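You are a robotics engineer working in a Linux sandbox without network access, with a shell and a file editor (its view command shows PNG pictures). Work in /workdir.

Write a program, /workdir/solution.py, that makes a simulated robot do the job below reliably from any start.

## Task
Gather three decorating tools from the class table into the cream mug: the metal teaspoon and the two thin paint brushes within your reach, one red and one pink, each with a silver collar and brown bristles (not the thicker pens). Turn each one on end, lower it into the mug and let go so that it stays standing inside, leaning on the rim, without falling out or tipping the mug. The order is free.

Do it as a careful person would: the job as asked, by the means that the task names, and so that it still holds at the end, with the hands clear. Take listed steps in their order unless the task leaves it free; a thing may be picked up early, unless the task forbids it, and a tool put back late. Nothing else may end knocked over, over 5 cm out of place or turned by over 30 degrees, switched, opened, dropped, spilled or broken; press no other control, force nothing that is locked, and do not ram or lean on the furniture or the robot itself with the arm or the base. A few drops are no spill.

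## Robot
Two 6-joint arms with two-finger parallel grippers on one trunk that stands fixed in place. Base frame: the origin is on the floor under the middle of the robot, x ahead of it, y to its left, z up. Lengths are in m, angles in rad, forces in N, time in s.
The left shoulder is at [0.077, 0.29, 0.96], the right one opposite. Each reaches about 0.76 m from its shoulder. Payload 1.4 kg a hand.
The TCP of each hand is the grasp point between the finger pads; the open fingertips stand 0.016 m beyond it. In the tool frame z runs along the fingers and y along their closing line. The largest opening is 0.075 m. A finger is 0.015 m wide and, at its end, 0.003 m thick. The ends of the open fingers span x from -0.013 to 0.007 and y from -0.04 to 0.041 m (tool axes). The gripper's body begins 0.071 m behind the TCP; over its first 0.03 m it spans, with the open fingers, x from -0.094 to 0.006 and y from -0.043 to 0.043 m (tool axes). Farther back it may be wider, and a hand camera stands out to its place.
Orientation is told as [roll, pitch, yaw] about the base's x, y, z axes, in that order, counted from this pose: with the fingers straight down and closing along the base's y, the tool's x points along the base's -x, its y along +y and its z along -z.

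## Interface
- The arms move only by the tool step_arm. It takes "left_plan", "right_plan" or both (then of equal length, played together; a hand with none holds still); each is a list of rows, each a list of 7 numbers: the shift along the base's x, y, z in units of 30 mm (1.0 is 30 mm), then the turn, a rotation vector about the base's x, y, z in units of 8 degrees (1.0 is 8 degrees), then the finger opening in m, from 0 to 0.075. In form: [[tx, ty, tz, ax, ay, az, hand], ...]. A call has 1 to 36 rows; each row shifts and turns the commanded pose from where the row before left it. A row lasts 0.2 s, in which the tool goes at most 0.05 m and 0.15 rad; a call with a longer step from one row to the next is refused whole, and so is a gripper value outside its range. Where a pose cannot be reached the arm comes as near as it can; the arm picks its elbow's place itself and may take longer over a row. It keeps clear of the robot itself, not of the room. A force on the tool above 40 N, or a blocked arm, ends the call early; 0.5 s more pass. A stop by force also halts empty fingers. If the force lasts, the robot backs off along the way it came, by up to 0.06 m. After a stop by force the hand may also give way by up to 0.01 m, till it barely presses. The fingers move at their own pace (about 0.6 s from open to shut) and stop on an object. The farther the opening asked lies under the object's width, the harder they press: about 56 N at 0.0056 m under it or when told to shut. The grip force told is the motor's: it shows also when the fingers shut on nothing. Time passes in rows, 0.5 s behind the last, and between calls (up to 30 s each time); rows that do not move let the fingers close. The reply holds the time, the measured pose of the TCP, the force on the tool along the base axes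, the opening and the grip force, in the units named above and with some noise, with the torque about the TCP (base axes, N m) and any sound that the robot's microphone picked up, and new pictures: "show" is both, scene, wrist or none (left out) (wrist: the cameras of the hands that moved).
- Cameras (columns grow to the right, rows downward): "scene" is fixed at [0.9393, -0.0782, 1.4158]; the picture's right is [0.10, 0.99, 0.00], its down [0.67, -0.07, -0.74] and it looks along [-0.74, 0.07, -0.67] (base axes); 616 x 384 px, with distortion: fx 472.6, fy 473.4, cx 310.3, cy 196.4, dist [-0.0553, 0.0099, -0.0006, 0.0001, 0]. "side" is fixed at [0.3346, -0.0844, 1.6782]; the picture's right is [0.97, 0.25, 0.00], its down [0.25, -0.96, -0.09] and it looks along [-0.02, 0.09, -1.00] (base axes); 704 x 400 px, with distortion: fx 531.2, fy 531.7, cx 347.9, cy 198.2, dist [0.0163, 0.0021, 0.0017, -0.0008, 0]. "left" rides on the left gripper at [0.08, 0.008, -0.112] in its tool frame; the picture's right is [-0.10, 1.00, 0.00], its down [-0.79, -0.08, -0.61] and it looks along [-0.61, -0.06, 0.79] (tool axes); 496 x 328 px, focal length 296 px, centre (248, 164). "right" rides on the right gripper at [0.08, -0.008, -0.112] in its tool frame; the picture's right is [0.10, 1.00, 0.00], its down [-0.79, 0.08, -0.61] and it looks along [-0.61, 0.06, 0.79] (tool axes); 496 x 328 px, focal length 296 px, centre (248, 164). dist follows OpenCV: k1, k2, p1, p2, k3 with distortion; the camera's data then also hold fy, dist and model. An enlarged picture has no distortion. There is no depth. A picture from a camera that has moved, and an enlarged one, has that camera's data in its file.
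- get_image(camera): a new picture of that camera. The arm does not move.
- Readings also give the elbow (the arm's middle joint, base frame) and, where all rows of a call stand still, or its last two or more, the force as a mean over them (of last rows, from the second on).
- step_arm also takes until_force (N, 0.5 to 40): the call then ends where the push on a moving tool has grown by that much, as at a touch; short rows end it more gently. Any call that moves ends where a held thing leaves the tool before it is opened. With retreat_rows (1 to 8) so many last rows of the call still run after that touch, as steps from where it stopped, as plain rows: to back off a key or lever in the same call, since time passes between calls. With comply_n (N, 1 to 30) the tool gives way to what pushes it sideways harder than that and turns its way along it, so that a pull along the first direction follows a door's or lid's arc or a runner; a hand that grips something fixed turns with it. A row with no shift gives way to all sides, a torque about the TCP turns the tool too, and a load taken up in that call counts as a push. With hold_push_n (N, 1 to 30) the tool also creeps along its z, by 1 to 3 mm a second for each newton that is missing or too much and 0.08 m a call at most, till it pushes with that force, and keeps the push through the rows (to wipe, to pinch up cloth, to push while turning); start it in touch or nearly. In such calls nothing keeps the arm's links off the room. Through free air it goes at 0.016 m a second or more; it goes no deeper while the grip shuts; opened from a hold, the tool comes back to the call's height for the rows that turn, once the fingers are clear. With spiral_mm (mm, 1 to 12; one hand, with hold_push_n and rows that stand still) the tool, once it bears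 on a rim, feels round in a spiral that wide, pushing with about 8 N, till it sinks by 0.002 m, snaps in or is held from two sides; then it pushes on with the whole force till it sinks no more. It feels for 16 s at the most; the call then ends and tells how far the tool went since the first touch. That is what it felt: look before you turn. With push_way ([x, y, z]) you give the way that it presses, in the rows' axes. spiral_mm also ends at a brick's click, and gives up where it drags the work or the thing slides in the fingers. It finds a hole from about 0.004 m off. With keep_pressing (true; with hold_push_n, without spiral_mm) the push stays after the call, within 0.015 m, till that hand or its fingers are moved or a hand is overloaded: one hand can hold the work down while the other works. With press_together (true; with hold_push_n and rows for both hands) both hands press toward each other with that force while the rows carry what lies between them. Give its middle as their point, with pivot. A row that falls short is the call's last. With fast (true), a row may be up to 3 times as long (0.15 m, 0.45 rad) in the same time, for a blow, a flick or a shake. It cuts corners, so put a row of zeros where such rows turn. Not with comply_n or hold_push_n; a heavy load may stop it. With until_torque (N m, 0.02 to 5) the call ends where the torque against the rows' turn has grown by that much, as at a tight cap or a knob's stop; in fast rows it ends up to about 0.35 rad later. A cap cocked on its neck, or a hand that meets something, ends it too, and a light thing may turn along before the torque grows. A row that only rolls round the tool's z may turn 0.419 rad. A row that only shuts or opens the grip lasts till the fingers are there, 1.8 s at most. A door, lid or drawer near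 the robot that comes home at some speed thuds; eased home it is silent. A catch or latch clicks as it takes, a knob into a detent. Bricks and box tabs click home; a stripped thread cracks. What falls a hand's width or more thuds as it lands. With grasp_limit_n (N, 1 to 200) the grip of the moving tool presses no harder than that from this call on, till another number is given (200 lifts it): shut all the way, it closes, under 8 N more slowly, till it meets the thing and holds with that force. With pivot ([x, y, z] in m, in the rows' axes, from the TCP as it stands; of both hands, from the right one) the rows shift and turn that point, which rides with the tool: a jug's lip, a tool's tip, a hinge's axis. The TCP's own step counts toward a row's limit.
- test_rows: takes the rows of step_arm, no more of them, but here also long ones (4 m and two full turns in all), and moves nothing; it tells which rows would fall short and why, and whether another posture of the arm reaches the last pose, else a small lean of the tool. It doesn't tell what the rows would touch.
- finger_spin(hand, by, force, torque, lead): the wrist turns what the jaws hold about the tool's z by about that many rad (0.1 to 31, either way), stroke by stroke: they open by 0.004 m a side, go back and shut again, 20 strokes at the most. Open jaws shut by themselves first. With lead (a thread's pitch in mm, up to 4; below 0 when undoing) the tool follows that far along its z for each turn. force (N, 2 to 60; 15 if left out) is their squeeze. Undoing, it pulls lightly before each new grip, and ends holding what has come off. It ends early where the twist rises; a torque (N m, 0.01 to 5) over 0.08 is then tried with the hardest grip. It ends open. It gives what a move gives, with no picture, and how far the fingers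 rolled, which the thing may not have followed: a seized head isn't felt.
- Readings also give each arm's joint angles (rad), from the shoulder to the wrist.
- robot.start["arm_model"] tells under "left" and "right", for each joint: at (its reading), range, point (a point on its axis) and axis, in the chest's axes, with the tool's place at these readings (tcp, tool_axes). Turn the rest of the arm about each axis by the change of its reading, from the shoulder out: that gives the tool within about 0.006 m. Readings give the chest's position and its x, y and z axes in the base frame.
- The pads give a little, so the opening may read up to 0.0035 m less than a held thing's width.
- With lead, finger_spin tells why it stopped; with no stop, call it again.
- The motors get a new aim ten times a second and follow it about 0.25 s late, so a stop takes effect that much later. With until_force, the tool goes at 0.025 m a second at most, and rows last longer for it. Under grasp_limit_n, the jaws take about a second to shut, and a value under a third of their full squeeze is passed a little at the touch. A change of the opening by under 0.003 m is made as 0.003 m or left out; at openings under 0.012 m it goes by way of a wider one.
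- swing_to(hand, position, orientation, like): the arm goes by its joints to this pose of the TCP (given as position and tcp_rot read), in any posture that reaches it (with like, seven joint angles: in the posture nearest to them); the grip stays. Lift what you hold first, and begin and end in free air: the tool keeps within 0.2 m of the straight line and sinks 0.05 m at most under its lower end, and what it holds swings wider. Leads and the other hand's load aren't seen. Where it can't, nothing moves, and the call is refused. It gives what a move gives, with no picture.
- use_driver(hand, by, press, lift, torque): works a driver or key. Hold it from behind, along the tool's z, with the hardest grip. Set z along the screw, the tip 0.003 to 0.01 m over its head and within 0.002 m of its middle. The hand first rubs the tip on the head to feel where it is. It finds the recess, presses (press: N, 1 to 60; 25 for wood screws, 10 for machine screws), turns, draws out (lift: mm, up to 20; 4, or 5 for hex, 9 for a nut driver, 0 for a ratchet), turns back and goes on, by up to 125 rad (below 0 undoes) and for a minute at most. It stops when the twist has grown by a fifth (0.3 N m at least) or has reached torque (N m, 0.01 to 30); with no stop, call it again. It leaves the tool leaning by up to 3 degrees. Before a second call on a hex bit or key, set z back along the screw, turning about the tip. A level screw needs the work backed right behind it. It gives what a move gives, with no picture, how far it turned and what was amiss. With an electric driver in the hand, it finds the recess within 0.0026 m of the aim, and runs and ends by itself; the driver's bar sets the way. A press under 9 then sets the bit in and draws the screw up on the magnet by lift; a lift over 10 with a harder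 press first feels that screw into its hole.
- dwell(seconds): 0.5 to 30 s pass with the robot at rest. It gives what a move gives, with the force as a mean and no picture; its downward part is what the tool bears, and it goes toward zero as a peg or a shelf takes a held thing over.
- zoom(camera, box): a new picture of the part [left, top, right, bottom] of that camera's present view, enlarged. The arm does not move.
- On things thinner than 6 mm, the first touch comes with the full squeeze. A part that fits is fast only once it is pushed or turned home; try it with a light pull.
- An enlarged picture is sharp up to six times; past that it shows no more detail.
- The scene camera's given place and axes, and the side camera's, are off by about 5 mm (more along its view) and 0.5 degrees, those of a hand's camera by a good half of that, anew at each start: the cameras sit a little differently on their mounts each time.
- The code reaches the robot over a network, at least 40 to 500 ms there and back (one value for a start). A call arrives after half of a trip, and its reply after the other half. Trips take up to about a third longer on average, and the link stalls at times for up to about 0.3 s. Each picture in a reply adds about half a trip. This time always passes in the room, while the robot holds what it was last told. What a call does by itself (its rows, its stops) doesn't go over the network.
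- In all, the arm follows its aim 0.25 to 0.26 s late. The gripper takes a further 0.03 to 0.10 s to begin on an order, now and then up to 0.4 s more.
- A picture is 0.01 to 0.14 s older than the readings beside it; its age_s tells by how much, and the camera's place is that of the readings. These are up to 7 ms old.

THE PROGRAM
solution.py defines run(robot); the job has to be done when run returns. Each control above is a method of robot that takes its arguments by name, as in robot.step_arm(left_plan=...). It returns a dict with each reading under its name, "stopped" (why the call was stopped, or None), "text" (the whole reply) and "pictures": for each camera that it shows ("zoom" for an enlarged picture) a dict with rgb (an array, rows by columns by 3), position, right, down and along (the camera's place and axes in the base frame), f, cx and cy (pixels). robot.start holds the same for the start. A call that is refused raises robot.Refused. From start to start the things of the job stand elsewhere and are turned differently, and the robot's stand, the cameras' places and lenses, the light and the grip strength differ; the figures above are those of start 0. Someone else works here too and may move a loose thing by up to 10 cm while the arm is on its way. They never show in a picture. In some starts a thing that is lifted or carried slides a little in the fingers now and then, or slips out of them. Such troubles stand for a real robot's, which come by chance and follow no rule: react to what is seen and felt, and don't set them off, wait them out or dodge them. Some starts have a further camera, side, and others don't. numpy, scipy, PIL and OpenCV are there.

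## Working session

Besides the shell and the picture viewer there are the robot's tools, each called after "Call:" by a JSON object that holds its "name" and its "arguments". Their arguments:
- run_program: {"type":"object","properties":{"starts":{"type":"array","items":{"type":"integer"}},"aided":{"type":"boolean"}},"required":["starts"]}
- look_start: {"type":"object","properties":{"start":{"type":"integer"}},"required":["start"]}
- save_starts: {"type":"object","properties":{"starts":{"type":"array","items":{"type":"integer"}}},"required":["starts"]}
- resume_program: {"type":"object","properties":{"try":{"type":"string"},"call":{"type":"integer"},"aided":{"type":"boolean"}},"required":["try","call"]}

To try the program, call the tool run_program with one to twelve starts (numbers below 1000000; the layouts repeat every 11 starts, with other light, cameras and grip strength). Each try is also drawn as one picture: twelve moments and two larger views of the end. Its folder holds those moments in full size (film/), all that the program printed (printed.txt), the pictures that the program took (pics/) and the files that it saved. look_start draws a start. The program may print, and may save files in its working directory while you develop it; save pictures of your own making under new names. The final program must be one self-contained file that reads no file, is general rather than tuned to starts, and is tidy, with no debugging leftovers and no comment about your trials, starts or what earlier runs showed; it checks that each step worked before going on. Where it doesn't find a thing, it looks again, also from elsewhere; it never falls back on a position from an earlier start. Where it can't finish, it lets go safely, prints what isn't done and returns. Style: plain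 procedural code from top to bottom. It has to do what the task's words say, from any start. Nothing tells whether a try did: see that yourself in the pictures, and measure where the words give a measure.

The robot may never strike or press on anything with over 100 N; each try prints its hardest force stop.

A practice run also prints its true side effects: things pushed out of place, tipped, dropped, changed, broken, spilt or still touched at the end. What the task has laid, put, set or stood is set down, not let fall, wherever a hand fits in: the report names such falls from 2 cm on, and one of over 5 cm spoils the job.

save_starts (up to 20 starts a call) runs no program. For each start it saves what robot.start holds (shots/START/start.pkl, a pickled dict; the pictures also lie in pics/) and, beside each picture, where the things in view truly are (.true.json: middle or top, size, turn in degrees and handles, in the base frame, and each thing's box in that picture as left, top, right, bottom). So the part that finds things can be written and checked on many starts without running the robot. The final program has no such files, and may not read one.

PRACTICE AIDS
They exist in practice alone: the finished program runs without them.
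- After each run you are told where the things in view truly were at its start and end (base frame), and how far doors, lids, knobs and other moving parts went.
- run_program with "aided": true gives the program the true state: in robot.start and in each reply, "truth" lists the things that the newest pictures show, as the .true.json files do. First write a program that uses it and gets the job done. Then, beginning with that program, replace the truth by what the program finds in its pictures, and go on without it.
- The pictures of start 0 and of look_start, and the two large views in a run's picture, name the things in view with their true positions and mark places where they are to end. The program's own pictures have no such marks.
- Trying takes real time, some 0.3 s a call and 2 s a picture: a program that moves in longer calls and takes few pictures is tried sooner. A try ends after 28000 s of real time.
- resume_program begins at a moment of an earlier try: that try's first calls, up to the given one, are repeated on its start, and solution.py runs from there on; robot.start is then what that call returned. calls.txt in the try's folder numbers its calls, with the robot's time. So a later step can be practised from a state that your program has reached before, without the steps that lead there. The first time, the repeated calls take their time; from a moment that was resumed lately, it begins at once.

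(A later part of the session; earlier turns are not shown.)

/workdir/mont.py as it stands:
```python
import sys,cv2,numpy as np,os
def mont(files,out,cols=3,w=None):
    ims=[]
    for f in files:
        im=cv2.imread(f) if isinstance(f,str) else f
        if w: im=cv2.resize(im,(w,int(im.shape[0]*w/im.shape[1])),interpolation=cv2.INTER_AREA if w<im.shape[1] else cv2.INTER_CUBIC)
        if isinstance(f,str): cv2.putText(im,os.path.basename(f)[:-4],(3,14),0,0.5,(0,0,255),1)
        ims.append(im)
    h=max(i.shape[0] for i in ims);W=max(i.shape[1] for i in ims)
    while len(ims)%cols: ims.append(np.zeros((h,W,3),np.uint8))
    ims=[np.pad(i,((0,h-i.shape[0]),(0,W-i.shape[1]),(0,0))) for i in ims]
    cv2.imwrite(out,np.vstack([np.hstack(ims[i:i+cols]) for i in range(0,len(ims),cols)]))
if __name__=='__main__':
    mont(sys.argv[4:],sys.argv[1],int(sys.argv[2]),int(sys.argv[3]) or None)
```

Call:
{"name": "run_program", "arguments": {"starts": [2000,2001,2002,2003,2004,2005,2006,2007,2008,2009,2010,2011]}}

```text
start 2000: the program ran to its end; ended at 2744 s after 1318 calls; force stops 0; side effects: desk mug tipped; desk mug was pushed out of place; picture: runs/028_start2000/film.png
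truly, at the start (base frame, m): paint brush middle [0.492, 0.172, 0.733], turned -28.0 degrees; desk mug top [0.521, -0.108, 0.739], turned 3.0 degrees; paint brush middle [0.585, 0.023, 0.733], turned -161.0 degrees; teaspoon middle [0.627, -0.235, 0.739], turned 88.0 degrees; mug middle [0.539, -0.107, 0.779], turned 3.0 degrees; work mat middle [0.583, -0.176, 0.731], turned 0.0 degrees; wooden rolling pin middle [0.71, -0.179, 0.743], turned 80.0 degrees; white paper sheet middle [0.579, 0.378, 0.73], its own corners [[0.487, 0.248, 0.73], [0.677, 0.253, 0.73], [0.671, 0.508, 0.73], [0.481, 0.503, 0.73]], 100% lying open; wooden rolling pin middle [0.585, 0.584, 0.743], turned 4.0 degrees; mobile phone middle [0.556, 0.662, 0.734], turned 4.0 degrees
truly, at the end (base frame, m): paint brush middle [0.631, -0.225, 0.735], turned -100.0 degrees; desk mug top [0.579, -0.107, 0.77], turned 43.0 degrees; paint brush middle [0.442, -0.099, 0.733], turned -27.0 degrees; teaspoon middle [0.537, 0.104, 0.738], turned -74.0 degrees
truly, parts that move: plain cupcake box lid turns from 0 (shut) to 125 (open) degrees: 143.2 at the start, 143.2 to 143.2 on the way, 143.2 at the end; cupcake box lid turns from 0 (shut) to 125 (open) degrees: -0 at the start, -0 to -0 on the way, -0 at the end
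The teaspoon: it had to be laid down nearer first.
The red brush: the mug was not in sight.
The pink brush: the mug was not in sight.
The red brush: it was not found on the table.
The red brush: it was not found on the table.
The red brush: it was not found on the table.
The pink brush: it had to be laid down nearer first.
The pink brush: it had to be laid down nearer first.
The pink brush: it no longer lay where it had been seen.
Not done: the red brush is not seen standing in the mug: it was not found on the table.
Not done: the pink brush is not seen standing in the mug: it no longer lay where it had been seen.

start 2001: the program ran to its end; ended at 310 s after 154 calls; force stops 0; side effects: none; picture: runs/028_start2001/film.png
truly, at the start (base frame, m): paint brush middle [0.412, 0.157, 0.733], turned 178.0 degrees; desk mug top [0.376, -0.188, 0.739], turned 118.0 degrees; paint brush middle [0.424, -0.008, 0.733], turned 32.0 degrees; teaspoon middle [0.485, -0.291, 0.739], turned 84.0 degrees; mug middle [0.368, -0.172, 0.779], turned 118.0 degrees; work mat middle [0.433, -0.226, 0.731], turned 0.0 degrees; wooden rolling pin middle [0.56, -0.229, 0.743], turned 80.0 degrees; fluted pastry cutter middle [0.597, 0.144, 0.748], turned 0.0 degrees; dusting pouch middle [0.587, 0.213, 0.78], turned 80.0 degrees; large round pastry cutter middle [0.62, 0.057, 0.745], turned 0.0 degrees; white paper sheet middle [0.429, 0.328, 0.73], its own corners [[0.337, 0.198, 0.73], [0.527, 0.203, 0.73], [0.521, 0.458, 0.73], [0.331, 0.453, 0.73]], 100% lying open; cornflour pot middle [0.587, 0.213, 0.749], turned 0.0 degrees; yellow fondant bag middle [0.647, -0.269, 0.74], turned 2.0 degrees; dusting pouch middle [0.644, -0.128, 0.774], turned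 40.0 degrees; cornflour pot middle [0.644, -0.128, 0.749], turned 0.0 degrees; glass ramekin middle [0.708, 0.021, 0.749], turned 0.0 degrees
truly, at the end (base frame, m): paint brush middle [0.378, -0.173, 0.803], turned 66.0 degrees; desk mug top [0.375, -0.187, 0.739], turned 118.0 degrees; paint brush middle [0.395, -0.19, 0.8], turned 156.0 degrees; teaspoon middle [0.387, -0.208, 0.803], turned 112.0 degrees; mobile phone middle [0.406, 0.612, 0.734], turned 4.0 degrees; wooden rolling pin middle [0.435, 0.534, 0.743], turned 4.0 degrees
truly, parts that move: cupcake box lid turns from 0 (shut) to 125 (open) degrees: -0 at the start, -0 to -0 on the way, -0 at the end
The teaspoon and both brushes stand in the mug.

start 2002: the program ran to its end; ended at 348 s after 144 calls; force stops 0; side effects: none; picture: runs/028_start2002/film.png
truly, at the start (base frame, m): paint brush middle [0.29, 0.136, 0.733], turned 59.0 degrees; desk mug top [0.428, -0.025, 0.739], turned 20.0 degrees; paint brush middle [0.397, 0.128, 0.733], turned 47.0 degrees; teaspoon middle [0.532, -0.138, 0.739], turned 7.0 degrees; dusting pouch middle [0.335, 0.353, 0.78], turned 125.0 degrees; fluted pastry cutter middle [0.391, 0.312, 0.748], turned 45.0 degrees; large round pastry cutter middle [0.469, 0.266, 0.745], turned 45.0 degrees; cornflour pot middle [0.335, 0.353, 0.749], turned 45.0 degrees; mug middle [0.445, -0.019, 0.779], turned 20.0 degrees; buttercream tub lid middle [0.467, 0.424, 0.772], turned 145.0 degrees; glass ramekin middle [0.557, 0.303, 0.749], turned 45.0 degrees; white paper sheet middle [0.142, 0.323, 0.73], its own corners [[0.17, 0.166, 0.73], [0.3, 0.304, 0.73], [0.115, 0.48, 0.73], [-0.015, 0.342, 0.73]], 100% lying open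; buttercream tub middle [0.467, 0.424, 0.751], turned 145.0 degrees; dusting pouch middle [0.617, 0.152, 0.774], turned 85.0 degrees; plain cupcake middle [0.257, 0.462, 0.763], turned -68.0 degrees; work mat middle [0.537, -0.066, 0.731], turned 45.0 degrees
truly, at the end (base frame, m): paint brush middle [0.414, -0.029, 0.804], turned -127.0 degrees; desk mug top [0.428, -0.023, 0.739], turned 21.0 degrees; paint brush middle [0.437, -0.021, 0.795], turned -176.0 degrees; teaspoon middle [0.451, -0.033, 0.804], turned 152.0 degrees; cupcake box lid middle [0.266, 0.518, 0.793], turned to -0.0 degrees (shut 0.0, open 125.0); plain cupcake middle [0.259, 0.574, 0.763], turned -145.0 degrees; plain cupcake middle [0.202, 0.519, 0.763], turned 138.0 degrees; cupcake box middle [0.258, 0.518, 0.765], turned 44.0 degrees; plain cupcake middle [0.314, 0.517, 0.763], turned 9.0 degrees; plain cupcake middle [0.257, 0.462, 0.763], turned -68.0 degrees; large mint fondant bag middle [0.011, 0.677, 0.74], turned 135.0 degrees; dusting pouch middle [0.335, 0.353, 0.78], turned 125.0 degrees; wooden rolling pin middle [0.001, 0.473, 0.743], turned 49.0 degrees; gel pen middle [0.463, 0.605, 0.735], turned 37.0 degrees
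truly, parts that move: cupcake box lid turns from 0 (shut) to 125 (open) degrees: -0 at the start, -0 to -0 on the way, -0 at the end
The teaspoon and both brushes stand in the mug.

start 2003: the program ran to its end; ended at 287 s after 156 calls; force stops 0; side effects: none; picture: runs/028_start2003/film.png
truly, at the start (base frame, m): paint brush middle [0.306, 0.213, 0.733], turned 7.0 degrees; desk mug top [0.346, -0.035, 0.738], turned 122.0 degrees; paint brush middle [0.409, 0.127, 0.733], turned -107.0 degrees; teaspoon middle [0.517, -0.127, 0.739], turned 119.0 degrees; mug middle [0.335, -0.018, 0.778], turned 122.0 degrees; dusting pouch middle [0.335, 0.353, 0.78], turned 125.0 degrees; fluted pastry cutter middle [0.391, 0.312, 0.748], turned 45.0 degrees; cornflour pot middle [0.335, 0.353, 0.749], turned 45.0 degrees; large round pastry cutter middle [0.469, 0.266, 0.745], turned 45.0 degrees; white paper sheet middle [0.142, 0.323, 0.73], its own corners [[0.17, 0.166, 0.73], [0.3, 0.304, 0.73], [0.115, 0.48, 0.73], [-0.015, 0.342, 0.73]], 100% lying open; plain cupcake middle [0.257, 0.462, 0.763], turned -68.0 degrees; buttercream tub lid middle [0.467, 0.424, 0.772], turned 145.0 degrees; work mat middle [0.537, -0.066, 0.731], turned 45.0 degrees; cupcake box lid middle [0.266, 0.518, 0.793], turned to -0.0 degrees (shut 0.0, open 125.0); glass ramekin middle [0.557, 0.303, 0.749], turned 45.0 degrees; buttercream tub middle [0.467, 0.424, 0.751], turned 145.0 degrees
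truly, at the end (base frame, m): paint brush middle [0.346, -0.046, 0.803], turned -94.0 degrees; desk mug top [0.345, -0.035, 0.738], turned 121.0 degrees; paint brush middle [0.326, -0.042, 0.799], turned 10.0 degrees; teaspoon middle [0.351, -0.009, 0.803], turned 53.0 degrees; cupcake box lid middle [0.266, 0.518, 0.793], turned to -0.0 degrees (shut 0.0, open 125.0); plain cupcake middle [0.259, 0.574, 0.763], turned -145.0 degrees; plain cupcake middle [0.202, 0.519, 0.763], turned 138.0 degrees; cupcake box middle [0.258, 0.518, 0.765], turned 44.0 degrees; plain cupcake middle [0.314, 0.517, 0.763], turned 9.0 degrees; plain cupcake middle [0.257, 0.462, 0.763], turned -68.0 degrees; large mint fondant bag middle [0.011, 0.677, 0.74], turned 135.0 degrees; wooden rolling pin middle [0.001, 0.473, 0.743], turned 49.0 degrees; dusting pouch middle [0.335, 0.353, 0.78], turned 125.0 degrees; dusting pouch middle [-0.018, 0.842, 0.776], turned 165.0 degrees; bottle photo prop middle [0.306, 0.82, 0.732], turned 41.0 degrees
truly, parts that move: cupcake box lid turns from 0 (shut) to 125 (open) degrees: -0 at the start, -0 to -0 on the way, -0 at the end
The teaspoon and both brushes stand in the mug.

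start 2004: the program ran to its end; ended at 345 s after 197 calls; force stops 0; side effects: none; picture: runs/028_start2004/film.png
truly, at the start (base frame, m): paint brush middle [0.64, 0.139, 0.733], turned 89.0 degrees; desk mug top [0.448, 0.021, 0.739], turned -45.0 degrees; paint brush middle [0.535, 0.17, 0.733], turned -156.0 degrees; teaspoon middle [0.346, -0.149, 0.739], turned -173.0 degrees; mug middle [0.461, 0.009, 0.779], turned -45.0 degrees; work mat middle [0.429, -0.113, 0.731], turned -45.0 degrees; wooden rolling pin middle [0.517, -0.205, 0.743], turned 35.0 degrees; yellow fondant bag middle [0.55, -0.294, 0.74], turned -43.0 degrees; dusting pouch middle [0.647, -0.192, 0.774], turned -5.0 degrees; cornflour pot middle [0.647, -0.192, 0.749], turned -45.0 degrees
truly, at the end (base frame, m): paint brush middle [0.428, 0.028, 0.804], turned -144.0 degrees; desk mug top [0.443, 0.029, 0.739], turned -46.0 degrees; paint brush middle [0.444, 0.02, 0.795], turned -54.0 degrees; teaspoon middle [0.466, 0.027, 0.803], turned -174.0 degrees; plain cupcake box lid middle [0.375, -0.577, 0.862], turned to 143.2 degrees (shut 0.0, open 125.0); plain cupcake middle [0.346, -0.689, 0.763], turned -45.0 degrees; plain cupcake middle [0.348, -0.768, 0.763], turned 109.0 degrees; plain cupcake box middle [0.387, -0.728, 0.765], turned 2.0 degrees; plain cupcake middle [0.425, -0.687, 0.763], turned 32.0 degrees
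truly, parts that move: plain cupcake box lid turns from 0 (shut) to 125 (open) degrees: 143.2 at the start, 143.2 to 143.2 on the way, 143.2 at the end; cupcake box lid turns from 0 (shut) to 125 (open) degrees: -0 at the start, -0 to -0 on the way, -0 at the end
The red brush: it no longer lay where it had been seen.
The red brush: it had to be laid down nearer first.
The teaspoon and both brushes stand in the mug.

start 2005: the program ran to its end; ended at 280 s after 188 calls; force stops 0; side effects: none; picture: runs/028_start2005/film.png
truly, at the start (base frame, m): paint brush middle [0.515, 0.319, 0.733], turned 16.0 degrees; desk mug top [0.504, 0.002, 0.739], turned -91.0 degrees; paint brush middle [0.522, 0.15, 0.733], turned -166.0 degrees; teaspoon middle [0.581, -0.177, 0.739], turned -172.0 degrees; mug middle [0.504, -0.016, 0.779], turned -91.0 degrees; work mat middle [0.583, -0.076, 0.731], turned 0.0 degrees; white paper sheet middle [0.579, 0.478, 0.73], its own corners [[0.487, 0.348, 0.73], [0.677, 0.353, 0.73], [0.671, 0.608, 0.73], [0.481, 0.603, 0.73]], 100% lying open; wooden rolling pin middle [0.585, 0.684, 0.743], turned 4.0 degrees; mobile phone middle [0.556, 0.762, 0.734], turned 4.0 degrees
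truly, at the end (base frame, m): paint brush middle [0.498, -0.012, 0.802], turned 39.0 degrees; desk mug top [0.505, 0.002, 0.739], turned -90.0 degrees; paint brush middle [0.494, -0.001, 0.795], turned 153.0 degrees; teaspoon middle [0.515, 0.025, 0.805], turned 57.0 degrees
truly, parts that move: plain cupcake box lid turns from 0 (shut) to 125 (open) degrees: 143.2 at the start, 143.2 to 143.2 on the way, 143.2 at the end; cupcake box lid turns from 0 (shut) to 125 (open) degrees: -0 at the start, -0 to -0 on the way, -0 at the end
The teaspoon and both brushes stand in the mug.

start 2006: the program ran to its end; ended at 340 s after 186 calls; force stops 0; side effects: none; picture: runs/028_start2006/film.png
truly, at the start (base frame, m): paint brush middle [0.298, 0.215, 0.733], turned 13.0 degrees; desk mug top [0.427, -0.043, 0.739], turned 70.0 degrees; paint brush middle [0.372, 0.072, 0.733], turned 51.0 degrees; teaspoon middle [0.523, -0.142, 0.739], turned -66.0 degrees; mug middle [0.433, -0.026, 0.779], turned 70.0 degrees; large round pastry cutter middle [0.469, 0.266, 0.745], turned 45.0 degrees; fluted pastry cutter middle [0.391, 0.312, 0.748], turned 45.0 degrees; dusting pouch middle [0.335, 0.353, 0.78], turned 125.0 degrees; cornflour pot middle [0.335, 0.353, 0.749], turned 45.0 degrees; work mat middle [0.537, -0.066, 0.731], turned 45.0 degrees; dusting pouch middle [0.617, 0.152, 0.774], turned 85.0 degrees; glass ramekin middle [0.557, 0.303, 0.749], turned 45.0 degrees; cornflour pot middle [0.617, 0.152, 0.749], turned 45.0 degrees; buttercream tub lid middle [0.467, 0.424, 0.772], turned 145.0 degrees; buttercream tub middle [0.467, 0.424, 0.751], turned 145.0 degrees; white paper sheet middle [0.142, 0.323, 0.73], its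 own corners [[0.17, 0.166, 0.73], [0.3, 0.304, 0.73], [0.115, 0.48, 0.73], [-0.015, 0.342, 0.73]], 100% lying open
truly, at the end (base frame, m): paint brush middle [0.414, -0.039, 0.803], turned 152.0 degrees; desk mug top [0.429, -0.042, 0.739], turned 71.0 degrees; paint brush middle [0.435, -0.035, 0.795], turned 17.0 degrees; teaspoon middle [0.45, -0.054, 0.805], turned -34.0 degrees; cupcake box lid middle [0.266, 0.518, 0.793], turned to -0.0 degrees (shut 0.0, open 125.0); plain cupcake middle [0.259, 0.574, 0.763], turned -145.0 degrees; plain cupcake middle [0.202, 0.519, 0.763], turned 138.0 degrees; cupcake box middle [0.258, 0.518, 0.765], turned 44.0 degrees; plain cupcake middle [0.314, 0.517, 0.763], turned 9.0 degrees; large mint fondant bag middle [0.011, 0.677, 0.74], turned 135.0 degrees; wooden rolling pin middle [0.001, 0.473, 0.743], turned 49.0 degrees; dusting pouch middle [0.335, 0.353, 0.78], turned 125.0 degrees; gel pen middle [0.463, 0.605, 0.735], turned 37.0 degrees
truly, parts that move: cupcake box lid turns from 0 (shut) to 125 (open) degrees: -0 at the start, -0 to -0 on the way, -0 at the end
The teaspoon and both brushes stand in the mug.

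start 2007: the program ran to its end; ended at 321 s after 172 calls; force stops 0; side effects: none; picture: runs/028_start2007/film.png
truly, at the start (base frame, m): paint brush middle [0.339, 0.177, 0.733], turned 56.0 degrees; desk mug top [0.531, -0.013, 0.739], turned -118.0 degrees; paint brush middle [0.474, 0.175, 0.733], turned -70.0 degrees; teaspoon middle [0.646, -0.146, 0.739], turned -175.0 degrees; mug middle [0.523, -0.029, 0.779], turned -118.0 degrees; dusting pouch middle [0.406, 0.353, 0.78], turned 125.0 degrees; white paper sheet middle [0.213, 0.323, 0.73], its own corners [[0.24, 0.166, 0.73], [0.371, 0.304, 0.73], [0.186, 0.48, 0.73], [0.055, 0.342, 0.73]], 100% lying open; fluted pastry cutter middle [0.462, 0.312, 0.748], turned 45.0 degrees; cornflour pot middle [0.406, 0.353, 0.749], turned 45.0 degrees; work mat middle [0.608, -0.066, 0.731], turned 45.0 degrees; large round pastry cutter middle [0.54, 0.267, 0.745], turned 45.0 degrees; plain cupcake middle [0.327, 0.462, 0.763], turned -68.0 degrees; cupcake box lid middle [0.336, 0.518, 0.793], turned to -0.0 degrees (shut 0.0, open 125.0); buttercream tub lid middle [0.538, 0.425, 0.772], turned 145.0 degrees; plain cupcake middle [0.273, 0.519, 0.763], turned 138.0 degrees; cupcake box middle [0.329, 0.518, 0.765], turned 44.0 degrees
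truly, at the end (base frame, m): paint brush middle [0.518, -0.014, 0.802], turned 13.0 degrees; desk mug top [0.532, -0.013, 0.739], turned -118.0 degrees; paint brush middle [0.53, -0.029, 0.798], turned 95.0 degrees; teaspoon middle [0.556, -0.018, 0.805], turned -7.0 degrees; cupcake box lid middle [0.336, 0.518, 0.793], turned to -0.0 degrees (shut 0.0, open 125.0); plain cupcake middle [0.273, 0.519, 0.763], turned 138.0 degrees; plain cupcake middle [0.33, 0.574, 0.763], turned -145.0 degrees; cupcake box middle [0.329, 0.518, 0.765], turned 44.0 degrees; plain cupcake middle [0.327, 0.462, 0.763], turned -68.0 degrees; plain cupcake middle [0.384, 0.517, 0.763], turned 9.0 degrees; wooden rolling pin middle [0.071, 0.473, 0.743], turned 49.0 degrees; mobile phone middle [-0.005, 0.508, 0.734], turned 49.0 degrees
truly, parts that move: cupcake box lid turns from 0 (shut) to 125 (open) degrees: -0 at the start, -0 to -0 on the way, -0 at the end
The pink brush: it no longer lay where it had been seen.
The teaspoon and both brushes stand in the mug.

start 2008: the program ran to its end; ended at 261 s after 171 calls; force stops 0; side effects: none; picture: runs/028_start2008/film.png
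truly, at the start (base frame, m): paint brush middle [0.47, 0.178, 0.733], turned 14.0 degrees; desk mug top [0.454, -0.161, 0.739], turned 146.0 degrees; paint brush middle [0.527, 0.034, 0.733], turned 40.0 degrees; teaspoon middle [0.454, -0.271, 0.739], turned 164.0 degrees; mug middle [0.439, -0.151, 0.779], turned 146.0 degrees; work mat middle [0.483, -0.176, 0.731], turned 0.0 degrees; wooden rolling pin middle [0.61, -0.179, 0.743], turned 80.0 degrees; white paper sheet middle [0.479, 0.378, 0.73], its own corners [[0.387, 0.248, 0.73], [0.577, 0.253, 0.73], [0.571, 0.508, 0.73], [0.381, 0.503, 0.73]], 100% lying open; dusting pouch middle [0.637, 0.263, 0.78], turned 80.0 degrees; fluted pastry cutter middle [0.647, 0.194, 0.748], turned 0.0 degrees; cornflour pot middle [0.637, 0.263, 0.749], turned 0.0 degrees; large round pastry cutter middle [0.67, 0.107, 0.745], turned 0.0 degrees; dusting pouch middle [0.694, -0.078, 0.774], turned 40.0 degrees; yellow fondant bag middle [0.697, -0.219, 0.74], turned 2.0 degrees; cornflour pot middle [0.694, -0.078, 0.749], turned 0.0 degrees; plain cupcake middle [0.658, 0.395, 0.763], turned -113.0 degrees
truly, at the end (base frame, m): paint brush middle [0.465, -0.171, 0.803], turned 106.0 degrees; desk mug top [0.455, -0.16, 0.739], turned 147.0 degrees; paint brush middle [0.455, -0.177, 0.798], turned 67.0 degrees; teaspoon middle [0.453, -0.135, 0.805], turned 86.0 degrees
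truly, parts that move: cupcake box lid turns from 0 (shut) to 125 (open) degrees: -0 at the start, -0 to -0 on the way, -0 at the end
The teaspoon and both brushes stand in the mug.

start 2009: the program ran to its end; ended at 283 s after 171 calls; force stops 0; side effects: none; picture: runs/028_start2009/film.png
truly, at the start (base frame, m): paint brush middle [0.556, 0.253, 0.733], turned 173.0 degrees; desk mug top [0.525, -0.045, 0.739], turned -106.0 degrees; paint brush middle [0.531, 0.138, 0.733], turned 44.0 degrees; teaspoon middle [0.564, -0.322, 0.738], turned -79.0 degrees; mug middle [0.52, -0.062, 0.779], turned -106.0 degrees; work mat middle [0.583, -0.126, 0.731], turned 0.0 degrees; wooden rolling pin middle [0.585, 0.634, 0.743], turned 4.0 degrees; white paper sheet middle [0.579, 0.428, 0.73], its own corners [[0.487, 0.298, 0.73], [0.677, 0.303, 0.73], [0.671, 0.558, 0.73], [0.481, 0.553, 0.73]], 100% lying open; mobile phone middle [0.556, 0.712, 0.734], turned 4.0 degrees; wooden rolling pin middle [0.71, -0.129, 0.743], turned 80.0 degrees; mobile phone middle [0.549, 0.852, 0.734], turned -1.0 degrees
truly, at the end (base frame, m): paint brush middle [0.524, -0.032, 0.803], turned 79.0 degrees; desk mug top [0.525, -0.045, 0.739], turned -106.0 degrees; paint brush middle [0.536, -0.03, 0.8], turned -144.0 degrees; teaspoon middle [0.545, -0.055, 0.803], turned 149.0 degrees
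truly, parts that move: plain cupcake box lid turns from 0 (shut) to 125 (open) degrees: 143.2 at the start, 143.2 to 143.2 on the way, 143.2 at the end; cupcake box lid turns from 0 (shut) to 125 (open) degrees: -0 at the start, -0 to -0 on the way, -0 at the end
The teaspoon and both brushes stand in the mug.

start 2010: the program ran to its end; ended at 275 s after 158 calls; force stops 0; side effects: none; picture: runs/028_start2010/film.png
truly, at the start (base frame, m): paint brush middle [0.262, 0.193, 0.733], turned 60.0 degrees; desk mug top [0.417, -0.061, 0.739], turned 134.0 degrees; paint brush middle [0.37, 0.17, 0.733], turned -177.0 degrees; teaspoon middle [0.575, -0.1, 0.739], turned 65.0 degrees; mug middle [0.405, -0.048, 0.779], turned 134.0 degrees; dusting pouch middle [0.335, 0.353, 0.78], turned 125.0 degrees; fluted pastry cutter middle [0.391, 0.312, 0.748], turned 45.0 degrees; large round pastry cutter middle [0.469, 0.267, 0.745], turned 45.0 degrees; cornflour pot middle [0.335, 0.353, 0.749], turned 45.0 degrees; work mat middle [0.537, -0.066, 0.731], turned 45.0 degrees; buttercream tub lid middle [0.467, 0.425, 0.772], turned 145.0 degrees; glass ramekin middle [0.557, 0.304, 0.749], turned 45.0 degrees; white paper sheet middle [0.142, 0.323, 0.73], its own corners [[0.17, 0.166, 0.73], [0.3, 0.304, 0.73], [0.115, 0.48, 0.73], [-0.016, 0.342, 0.73]], 100% lying open; buttercream tub middle [0.467, 0.425, 0.751], turned 145.0 degrees; dusting pouch middle [0.617, 0.152, 0.774], turned 85.0 degrees; cornflour pot middle [0.617, 0.152, 0.749], turned 45.0 degrees
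truly, at the end (base frame, m): paint brush middle [0.416, -0.047, 0.803], turned 80.0 degrees; desk mug top [0.417, -0.061, 0.739], turned 134.0 degrees; paint brush middle [0.425, -0.054, 0.795], turned -177.0 degrees; teaspoon middle [0.438, -0.072, 0.804], turned 140.0 degrees; cupcake box lid middle [0.266, 0.518, 0.793], turned to -0.0 degrees (shut 0.0, open 125.0); plain cupcake middle [0.259, 0.574, 0.763], turned -145.0 degrees; plain cupcake middle [0.202, 0.519, 0.763], turned 138.0 degrees; cupcake box middle [0.258, 0.518, 0.765], turned 44.0 degrees; plain cupcake middle [0.314, 0.517, 0.763], turned 9.0 degrees; large mint fondant bag middle [0.011, 0.677, 0.74], turned 135.0 degrees; wooden rolling pin middle [0.001, 0.473, 0.743], turned 49.0 degrees; dusting pouch middle [0.335, 0.353, 0.78], turned 125.0 degrees; gel pen middle [0.462, 0.606, 0.735], turned 37.0 degrees; bottle photo prop middle [0.306, 0.82, 0.732], turned 41.0 degrees
truly, parts that move: cupcake box lid turns from 0 (shut) to 125 (open) degrees: -0 at the start, -0 to -0 on the way, -0 at the end
The teaspoon and both brushes stand in the mug.

start 2011: the program ran to its end; ended at 332 s after 198 calls; force stops 0; side effects: none; picture: runs/028_start2011/film.png
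truly, at the start (base frame, m): paint brush middle [0.492, 0.172, 0.733], turned -28.0 degrees; desk mug top [0.521, -0.108, 0.739], turned 3.0 degrees; paint brush middle [0.585, 0.023, 0.733], turned -161.0 degrees; teaspoon middle [0.627, -0.235, 0.739], turned 88.0 degrees; mug middle [0.539, -0.107, 0.779], turned 3.0 degrees; work mat middle [0.583, -0.176, 0.731], turned 0.0 degrees; white paper sheet middle [0.579, 0.378, 0.73], its own corners [[0.487, 0.248, 0.73], [0.677, 0.253, 0.73], [0.671, 0.508, 0.73], [0.481, 0.503, 0.73]], 100% lying open; wooden rolling pin middle [0.585, 0.584, 0.743], turned 4.0 degrees; wooden rolling pin middle [0.71, -0.179, 0.743], turned 80.0 degrees; mobile phone middle [0.556, 0.662, 0.734], turned 4.0 degrees
truly, at the end (base frame, m): paint brush middle [0.528, -0.102, 0.807], turned -92.0 degrees; desk mug top [0.523, -0.108, 0.739], turned 3.0 degrees; paint brush middle [0.528, -0.102, 0.795], turned 34.0 degrees; teaspoon middle [0.514, -0.083, 0.805], turned 157.0 degrees
truly, parts that move: plain cupcake box lid turns from 0 (shut) to 125 (open) degrees: 143.2 at the start, 143.2 to 143.2 on the way, 143.2 at the end; cupcake box lid turns from 0 (shut) to 125 (open) degrees: -0 at the start, -0 to -0 on the way, -0 at the end
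The teaspoon: it had to be laid down nearer first.
The teaspoon and both brushes stand in the mug.
```

```bash
cd /workdir; ls runs/028_start2000 runs/028_start2000/film; head -c 6000 runs/028_start2000/calls.txt; cat hp.py; cat calls.py
```

```text
runs/028_start2000:
calls.txt
film
film.png
pics
printed.txt
solution.py

runs/028_start2000/film:
00_0s.png
01_54s.png
02_147s.png
03_245s.png
04_392s.png
05_603s.png
06_931s.png
07_1152s.png
08_1418s.png
09_1751s.png
10_2398s.png
11_2744s.png
1 2.9 s step_arm
2 6.5 s step_arm
3 6.7 s zoom
4 7.0 s zoom
5 7.4 s zoom
6 7.8 s zoom
7 8.1 s zoom
8 8.4 s zoom
9 8.8 s zoom
10 9.2 s zoom
11 9.5 s zoom
12 19.0 s step_arm
13 19.9 s step_arm
14 23.7 s step_arm
15 24.6 s step_arm
16 30.2 s step_arm
17 31.2 s step_arm
18 36.4 s step_arm
19 41.0 s step_arm
20 41.9 s step_arm
21 47.9 s step_arm
22 48.8 s step_arm
23 52.7 s step_arm
24 53.7 s step_arm
25 60.6 s step_arm
26 64.8 s step_arm
27 65.8 s step_arm
28 70.6 s step_arm
29 70.8 s zoom
30 71.1 s zoom
31 71.4 s zoom
32 71.8 s zoom
33 72.1 s zoom
34 72.5 s zoom
35 72.8 s zoom
36 73.2 s zoom
37 73.5 s zoom
38 84.5 s step_arm
39 85.5 s step_arm
40 88.2 s step_arm
41 89.2 s step_arm
42 90.1 s step_arm
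43 91.8 s step_arm
44 93.5 s step_arm
45 94.8 s step_arm
46 96.1 s step_arm
47 97.9 s step_arm
48 99.2 s step_arm
49 100.5 s step_arm
50 102.3 s step_arm
51 106.2 s step_arm
52 108.3 s step_arm
53 109.2 s step_arm
54 110.6 s step_arm
55 111.9 s step_arm
56 116.4 s step_arm
57 116.7 s zoom
58 117.0 s zoom
59 117.3 s zoom
60 117.7 s zoom
61 118.0 s zoom
62 118.4 s zoom
63 118.7 s zoom
64 119.1 s zoom
65 119.5 s zoom
66 128.6 s step_arm
67 129.5 s step_arm
68 132.1 s step_arm
69 133.0 s step_arm
70 134.0 s step_arm
71 137.9 s step_arm
72 138.9 s step_arm
73 141.5 s step_arm
74 142.4 s step_arm
75 143.3 s step_arm
76 145.0 s step_arm
77 146.7 s step_arm
78 148.1 s step_arm
79 149.4 s step_arm
80 151.1 s step_arm
81 152.4 s step_arm
82 153.7 s step_arm
83 155.4 s step_arm
84 160.0 s step_arm
85 161.1 s step_arm
86 162.1 s step_arm
87 162.3 s zoom
88 162.6 s zoom
89 167.0 s step_arm
90 167.9 s step_arm
91 168.1 s zoom
92 168.4 s zoom
93 173.5 s step_arm
94 174.5 s step_arm
95 174.7 s zoom
96 175.0 s zoom
97 177.9 s step_arm
98 178.9 s step_arm
99 179.1 s zoom
100 179.5 s zoom
101 181.3 s step_arm
102 183.2 s step_arm
103 185.1 s step_arm
104 186.0 s step_arm
105 190.1 s step_arm
106 190.3 s zoom
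107 190.6 s zoom
108 191.0 s zoom
109 191.3 s zoom
110 191.7 s zoom
111 192.2 s zoom
112 192.5 s zoom
113 192.8 s zoom
114 193.2 s zoom
115 208.9 s step_arm
116 209.8 s step_arm
117 212.5 s step_arm
118 213.4 s step_arm
119 214.4 s step_arm
120 216.0 s step_arm
121 217.8 s step_arm
122 219.1 s step_arm
123 220.4 s step_arm
124 222.2 s step_arm
125 223.5 s step_arm
126 224.8 s step_arm
127 226.5 s step_arm
128 232.1 s step_arm
129 233.3 s step_arm
130 234.2 s step_arm
131 234.4 s zoom
132 234.8 s zoom
133 240.6 s step_arm
134 242.8 s step_arm
135 243.7 s step_arm
136 245.0 s step_arm
137 246.4 s step_arm
138 251.9 s step_arm
139 252.1 s zoom
140 252.4 s zoom
141 252.8 s zoom
142 253.2 s zoom
143 253.5 s zoom
144 253.8 s zoom
145 254.2 s zoom
146 254.5 s zoom
147 254.8 s zoom
148 260.3 s step_arm
149 261.2 s step_arm
150 263.5 s step_arm
151 264.4 s step_arm
152 266.6 s step_arm
153 267.5 s step_arm
154 270.7 s step_arm
155 271.7 s step_arm
156 276.2 s step_arm
157 280.0 s step_arm
158 280.9 s step_arm
159 283.2 s step_arm
160 284.1 s step_arm
161 286.9 s step_arm
162 287.9 s step_arm
163 290.6 s step_arm
164 291.6 s step_arm
165 296.5 s step_arm
166 301.8 s step_arm
167 302.7 s step_arm
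168 305.0 s step_arm
169 305.9 s step_arm
170 312.1 s step_arm
171 315.8 s step_arm
172 316.7 s step_arm
173 321.0 s step_arm
174 327.6 s step_arm
175 328.5 s step_arm
176 332.2 s step_arm
177 333.1 s step_arm
178 339.2 s step_arm
179 344.5 s step_arm
180 345.4 s step_arm
181 347.7 s step_arm
182 348.6 s step_arm
183 351.6 s step_arm
184 352.6 s step_arm
185 354.1 s step_arm
186 355.1 s step_arm
187 363.2 s step_arm
188 368.6 s step_arm
189 369.5 s step_arm
190 372.2 s step_arm
191 373.1 s step_arm
192 374.0 s step_arm
193 375.6 s step_arm
194 377.4 s step_arm
195 378.7 s step_arm
196 380.1 s step_arm
197 381.8 s step_arm
198 383.2 s step_arm
199 384.5 s step_arm
200 386.2 s step_arm
201 391.7 s step_arm
202 392.9 s step_arm
203 393.8 s step_arm
204 394.1 s zoom
205 394.4 s zoom
206 398.9 s step_arm
207 400.1 s step_arm
208 400.3 s zoom
209 400.7 s zoom
210 405.3 s step_arm
211 406.2 s step_arm
212 406.4 s zoom
213 406.8 s zoom
214 409.6 s step_arm
215 410.5 s step_arm
216 410.8 s zoom
217 411.2 s zoom
218 412.9 s step_arm
219 414.8 s step_arm
220 416.4 s step_arm
221 417.3 s step_arm
222 421.4 s step_arm
223 421.6 s zoom
224 422.0 s zoom
225 422.3 s zoom
226 422.7 s zoom
227 423.0 s zoom
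228 423.3 s zoom
229 423.6 s zoom
230 424.0 s zoom
231 424.4 s zoom
232 429.7 s step_arm
233 430.6 s step_arm
234 432.8 s step_arm
235 433.7 s step_arm
236 436.2 s step_arm
237 437.1 s step_arm
238 440.3 s step_arm
239 441.2 s step_arm
240 445.9 s step_arm
241 449.8 s step_arm
242 450.8 s step_arm
243 452.8 s step_arm
244 453.7 s step_arm
245 456.6 s step_arm
246 457.5 s step_arm
247 460.3 s step_arm
248 461.2 s step_arm
249 466.2 s step_arm
250 471.3 s step_arm
251 472.3 s step_arm
252 474.7 s step_arm
253 475.6 s step_arm
254 481.6 s step_arm
255 485.5 s step_arm
256 486.4 s step_arm
257 491.3 s step_arm
258 495.3 s step_arm
259 496.2 s step_arm
260 500.9 s step_arm
261 506.1 s step_arm
262 507.0 s step_arm
263 509.1 s step_arm
264 510.0 s step_arm
265 512.9 s step_arm
266 513.8 s step_arm
267 515.5 s step_arm
268 516.4 s step_arm
269 525.2 s step_arm
270 529.6 s step_arm
271 530.5 s step_arm
272 533.1 s step_arm
273 534.1 s step_arm
274 535.0 s step_arm
275 536.6 s step_arm
276 538.3 s step_arm
277 539.6 s step_arm
278 540.8 s step_arm
279 542.5 s step_arm
280 543.8 s step_arm
281 545.1 s step_arm
282 546.9 s step_arm
283 551.5 s step_arm
284 552.5 s step_arm
285 553.6 s step_arm
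286 553.8 s zoom
287 554.1 s zoom
288 558.4 s step_arm
289 559.3 s step_arm
290 559.6 s zoom
291 559.9 s zoom
292 563.9 s step_arm
293 564.8 s step_arm
294 565.0 s zoom
295 565.4 s zoom
296 568.3 s step_arm
297 569.3 s step_arm
298 569.5 s zoom
299 569.9 s zoom
300 571.6 s step_arm
301 573.5 s step_arm
302 575.3 s step_arm
303 576.3 s step_arm
304 580.4 s step_arm
305 580.6 s zoom
306 580.9 s zoom
307 581.2 s zoom
308 581.6 s zoom
309 581.9 s zoom
310 582.2 s zoom
3# hand pictures of an unaided run: hp.py run:first:last ...
import sys,glob,os,cv2,numpy as np
from mont import mont
out=[]
for a in sys.argv[1:]:
    run,i,j=a.split(':')
    P=[p for p in sorted(glob.glob('runs/%s/pics/*.png'%run),key=lambda p:int(os.path.basename(p).split('_')[0])) if 'left' in p or 'right' in p]
    for p in P[int(i):int(j)]:
        im=np.ascontiguousarray(cv2.imread(p)[:250,123:373]);im=cv2.resize(im,(220,220),interpolation=cv2.INTER_AREA);cv2.putText(im,run[9:]+' '+os.path.basename(p)[:5],(3,14),0,0.5,(0,0,255),1);out.append(im)
mont(out,'v/m.png',6)
import sys;exec(open('dev/lib.py').read())
run=sys.argv[1];rig,views,log=load(run)
for i in range(int(sys.argv[2]),int(sys.argv[3])+1):
    n,kw,r=log[i]
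    if n!='step_arm': continue
    hand='left' if 'left_plan' in kw else 'right';rows=np.array(kw[hand+'_plan']);rig['reply']=r;q=true_joints(rig,hand);p,R=tool_pose(hand,q);o=r[hand+'_opening']
    tips=[placed(p,R,finger_points(o,s))[:,2].min()-TABLE for s in(1,-1)]
    print(i,hand[0],len(rows),(rows[:,:3].sum(0)*30).round(1),[k for k in kw if 'plan' not in k],'tcp',p,'tips',np.round(np.array(tips)*1000,1),'F',np.round(r[hand+'_ft_force']),'o%.1f'%(o*1000),'q',np.degrees(q).round(),'STOP' if r['stopped'] else '')
```

View /workdir/runs/028_start2000/film.png

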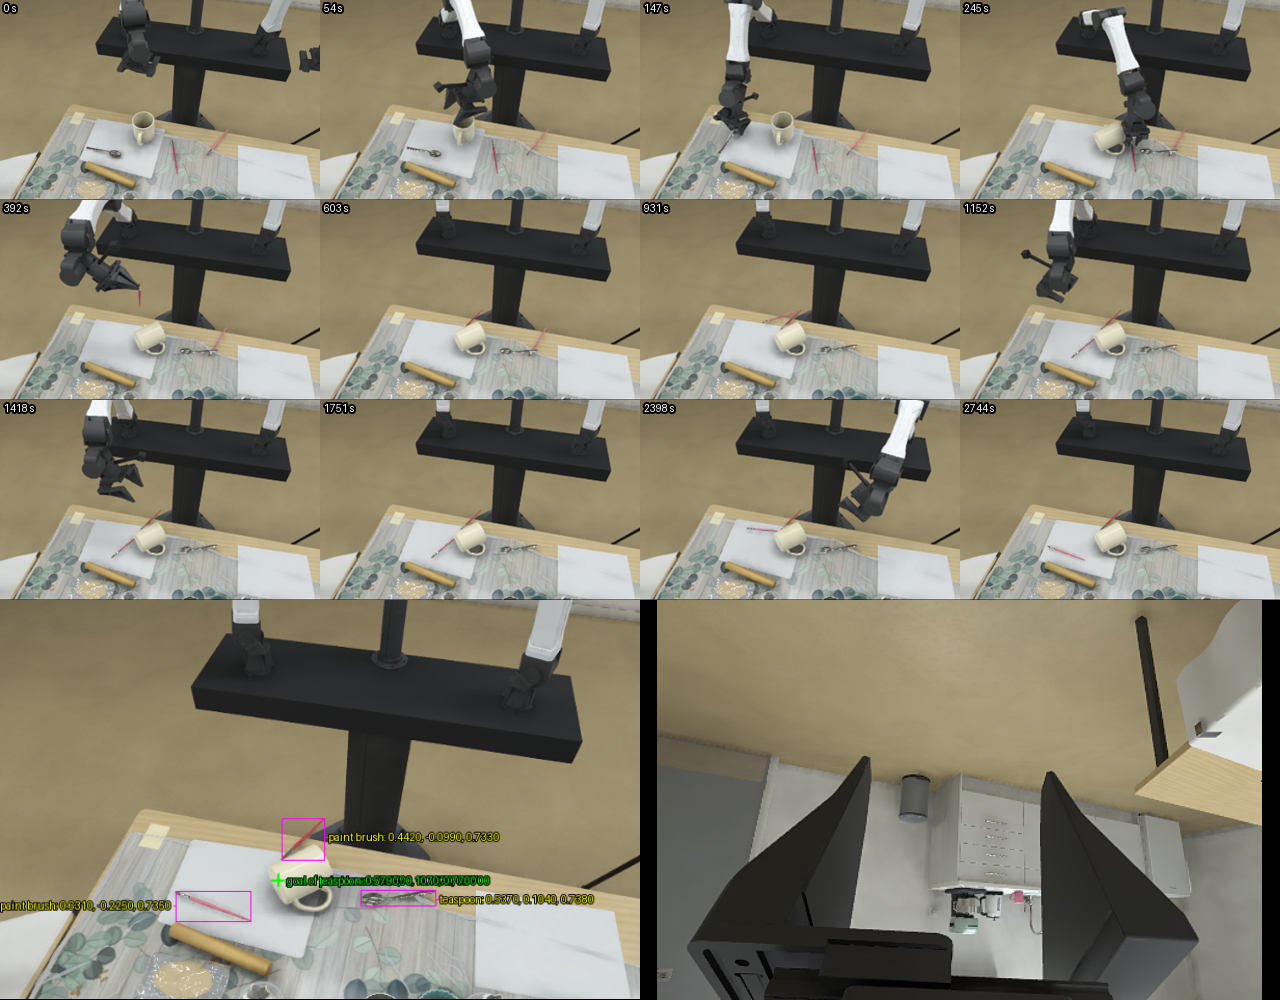

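```bash
cd /workdir && ls runs/028_start2000/pics | sort -n | sed -n 40,110p | grep png | tr '\n' ' '; cat mont.py; cat runs/028_start2000/pics/$(ls runs/028_start2000/pics | sort -n | grep json | sed -n 50p)
```

```text
036_right.png 039_zoom.png 040_zoom.png 042_zoom.png 043_zoom.png 044_zoom.png 045_zoom.png 046_zoom.png 047_zoom.png 048_zoom.png 051_right.png 054_right.png 074_zoom.png 075_zoom.png 076_zoom.png 077_zoom.png 078_zoom.png 079_zoom.png 080_zoom.png 081_zoom.png 082_zoom.png 085_right.png 088_right.png 091_right.png 094_right.png 108_zoom.png 109_zoom.png 113_zoom.png 114_zoom.png 117_zoom.png 118_zoom.png 122_zoom.png 123_zoom.png 127_right.png 130_zoom.png 131_zoom.png import sys,cv2,numpy as np,os
def mont(files,out,cols=3,w=None):
    ims=[]
    for f in files:
        im=cv2.imread(f) if isinstance(f,str) else f
        if w: im=cv2.resize(im,(w,int(im.shape[0]*w/im.shape[1])),interpolation=cv2.INTER_AREA if w<im.shape[1] else cv2.INTER_CUBIC)
        if isinstance(f,str): cv2.putText(im,os.path.basename(f)[:-4],(3,14),0,0.5,(0,0,255),1)
        ims.append(im)
    h=max(i.shape[0] for i in ims);W=max(i.shape[1] for i in ims)
    while len(ims)%cols: ims.append(np.zeros((h,W,3),np.uint8))
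    ims=[np.pad(i,((0,h-i.shape[0]),(0,W-i.shape[1]),(0,0))) for i in ims]
    cv2.imwrite(out,np.vstack([np.hstack(ims[i:i+cols]) for i in range(0,len(ims),cols)]))
if __name__=='__main__':
    mont(sys.argv[4:],sys.argv[1],int(sys.argv[2]),int(sys.argv[3]) or None)
{"position": [1.052, 0.081, 1.5526], "right": [-0.218, 0.9759, 0.0], "down": [0.7344, 0.164, -0.6586], "along": [-0.6428, -0.1436, -0.7525], "f": 1130.4, "cx": 421.8, "cy": 137.3, "age_s": 0.052}
```

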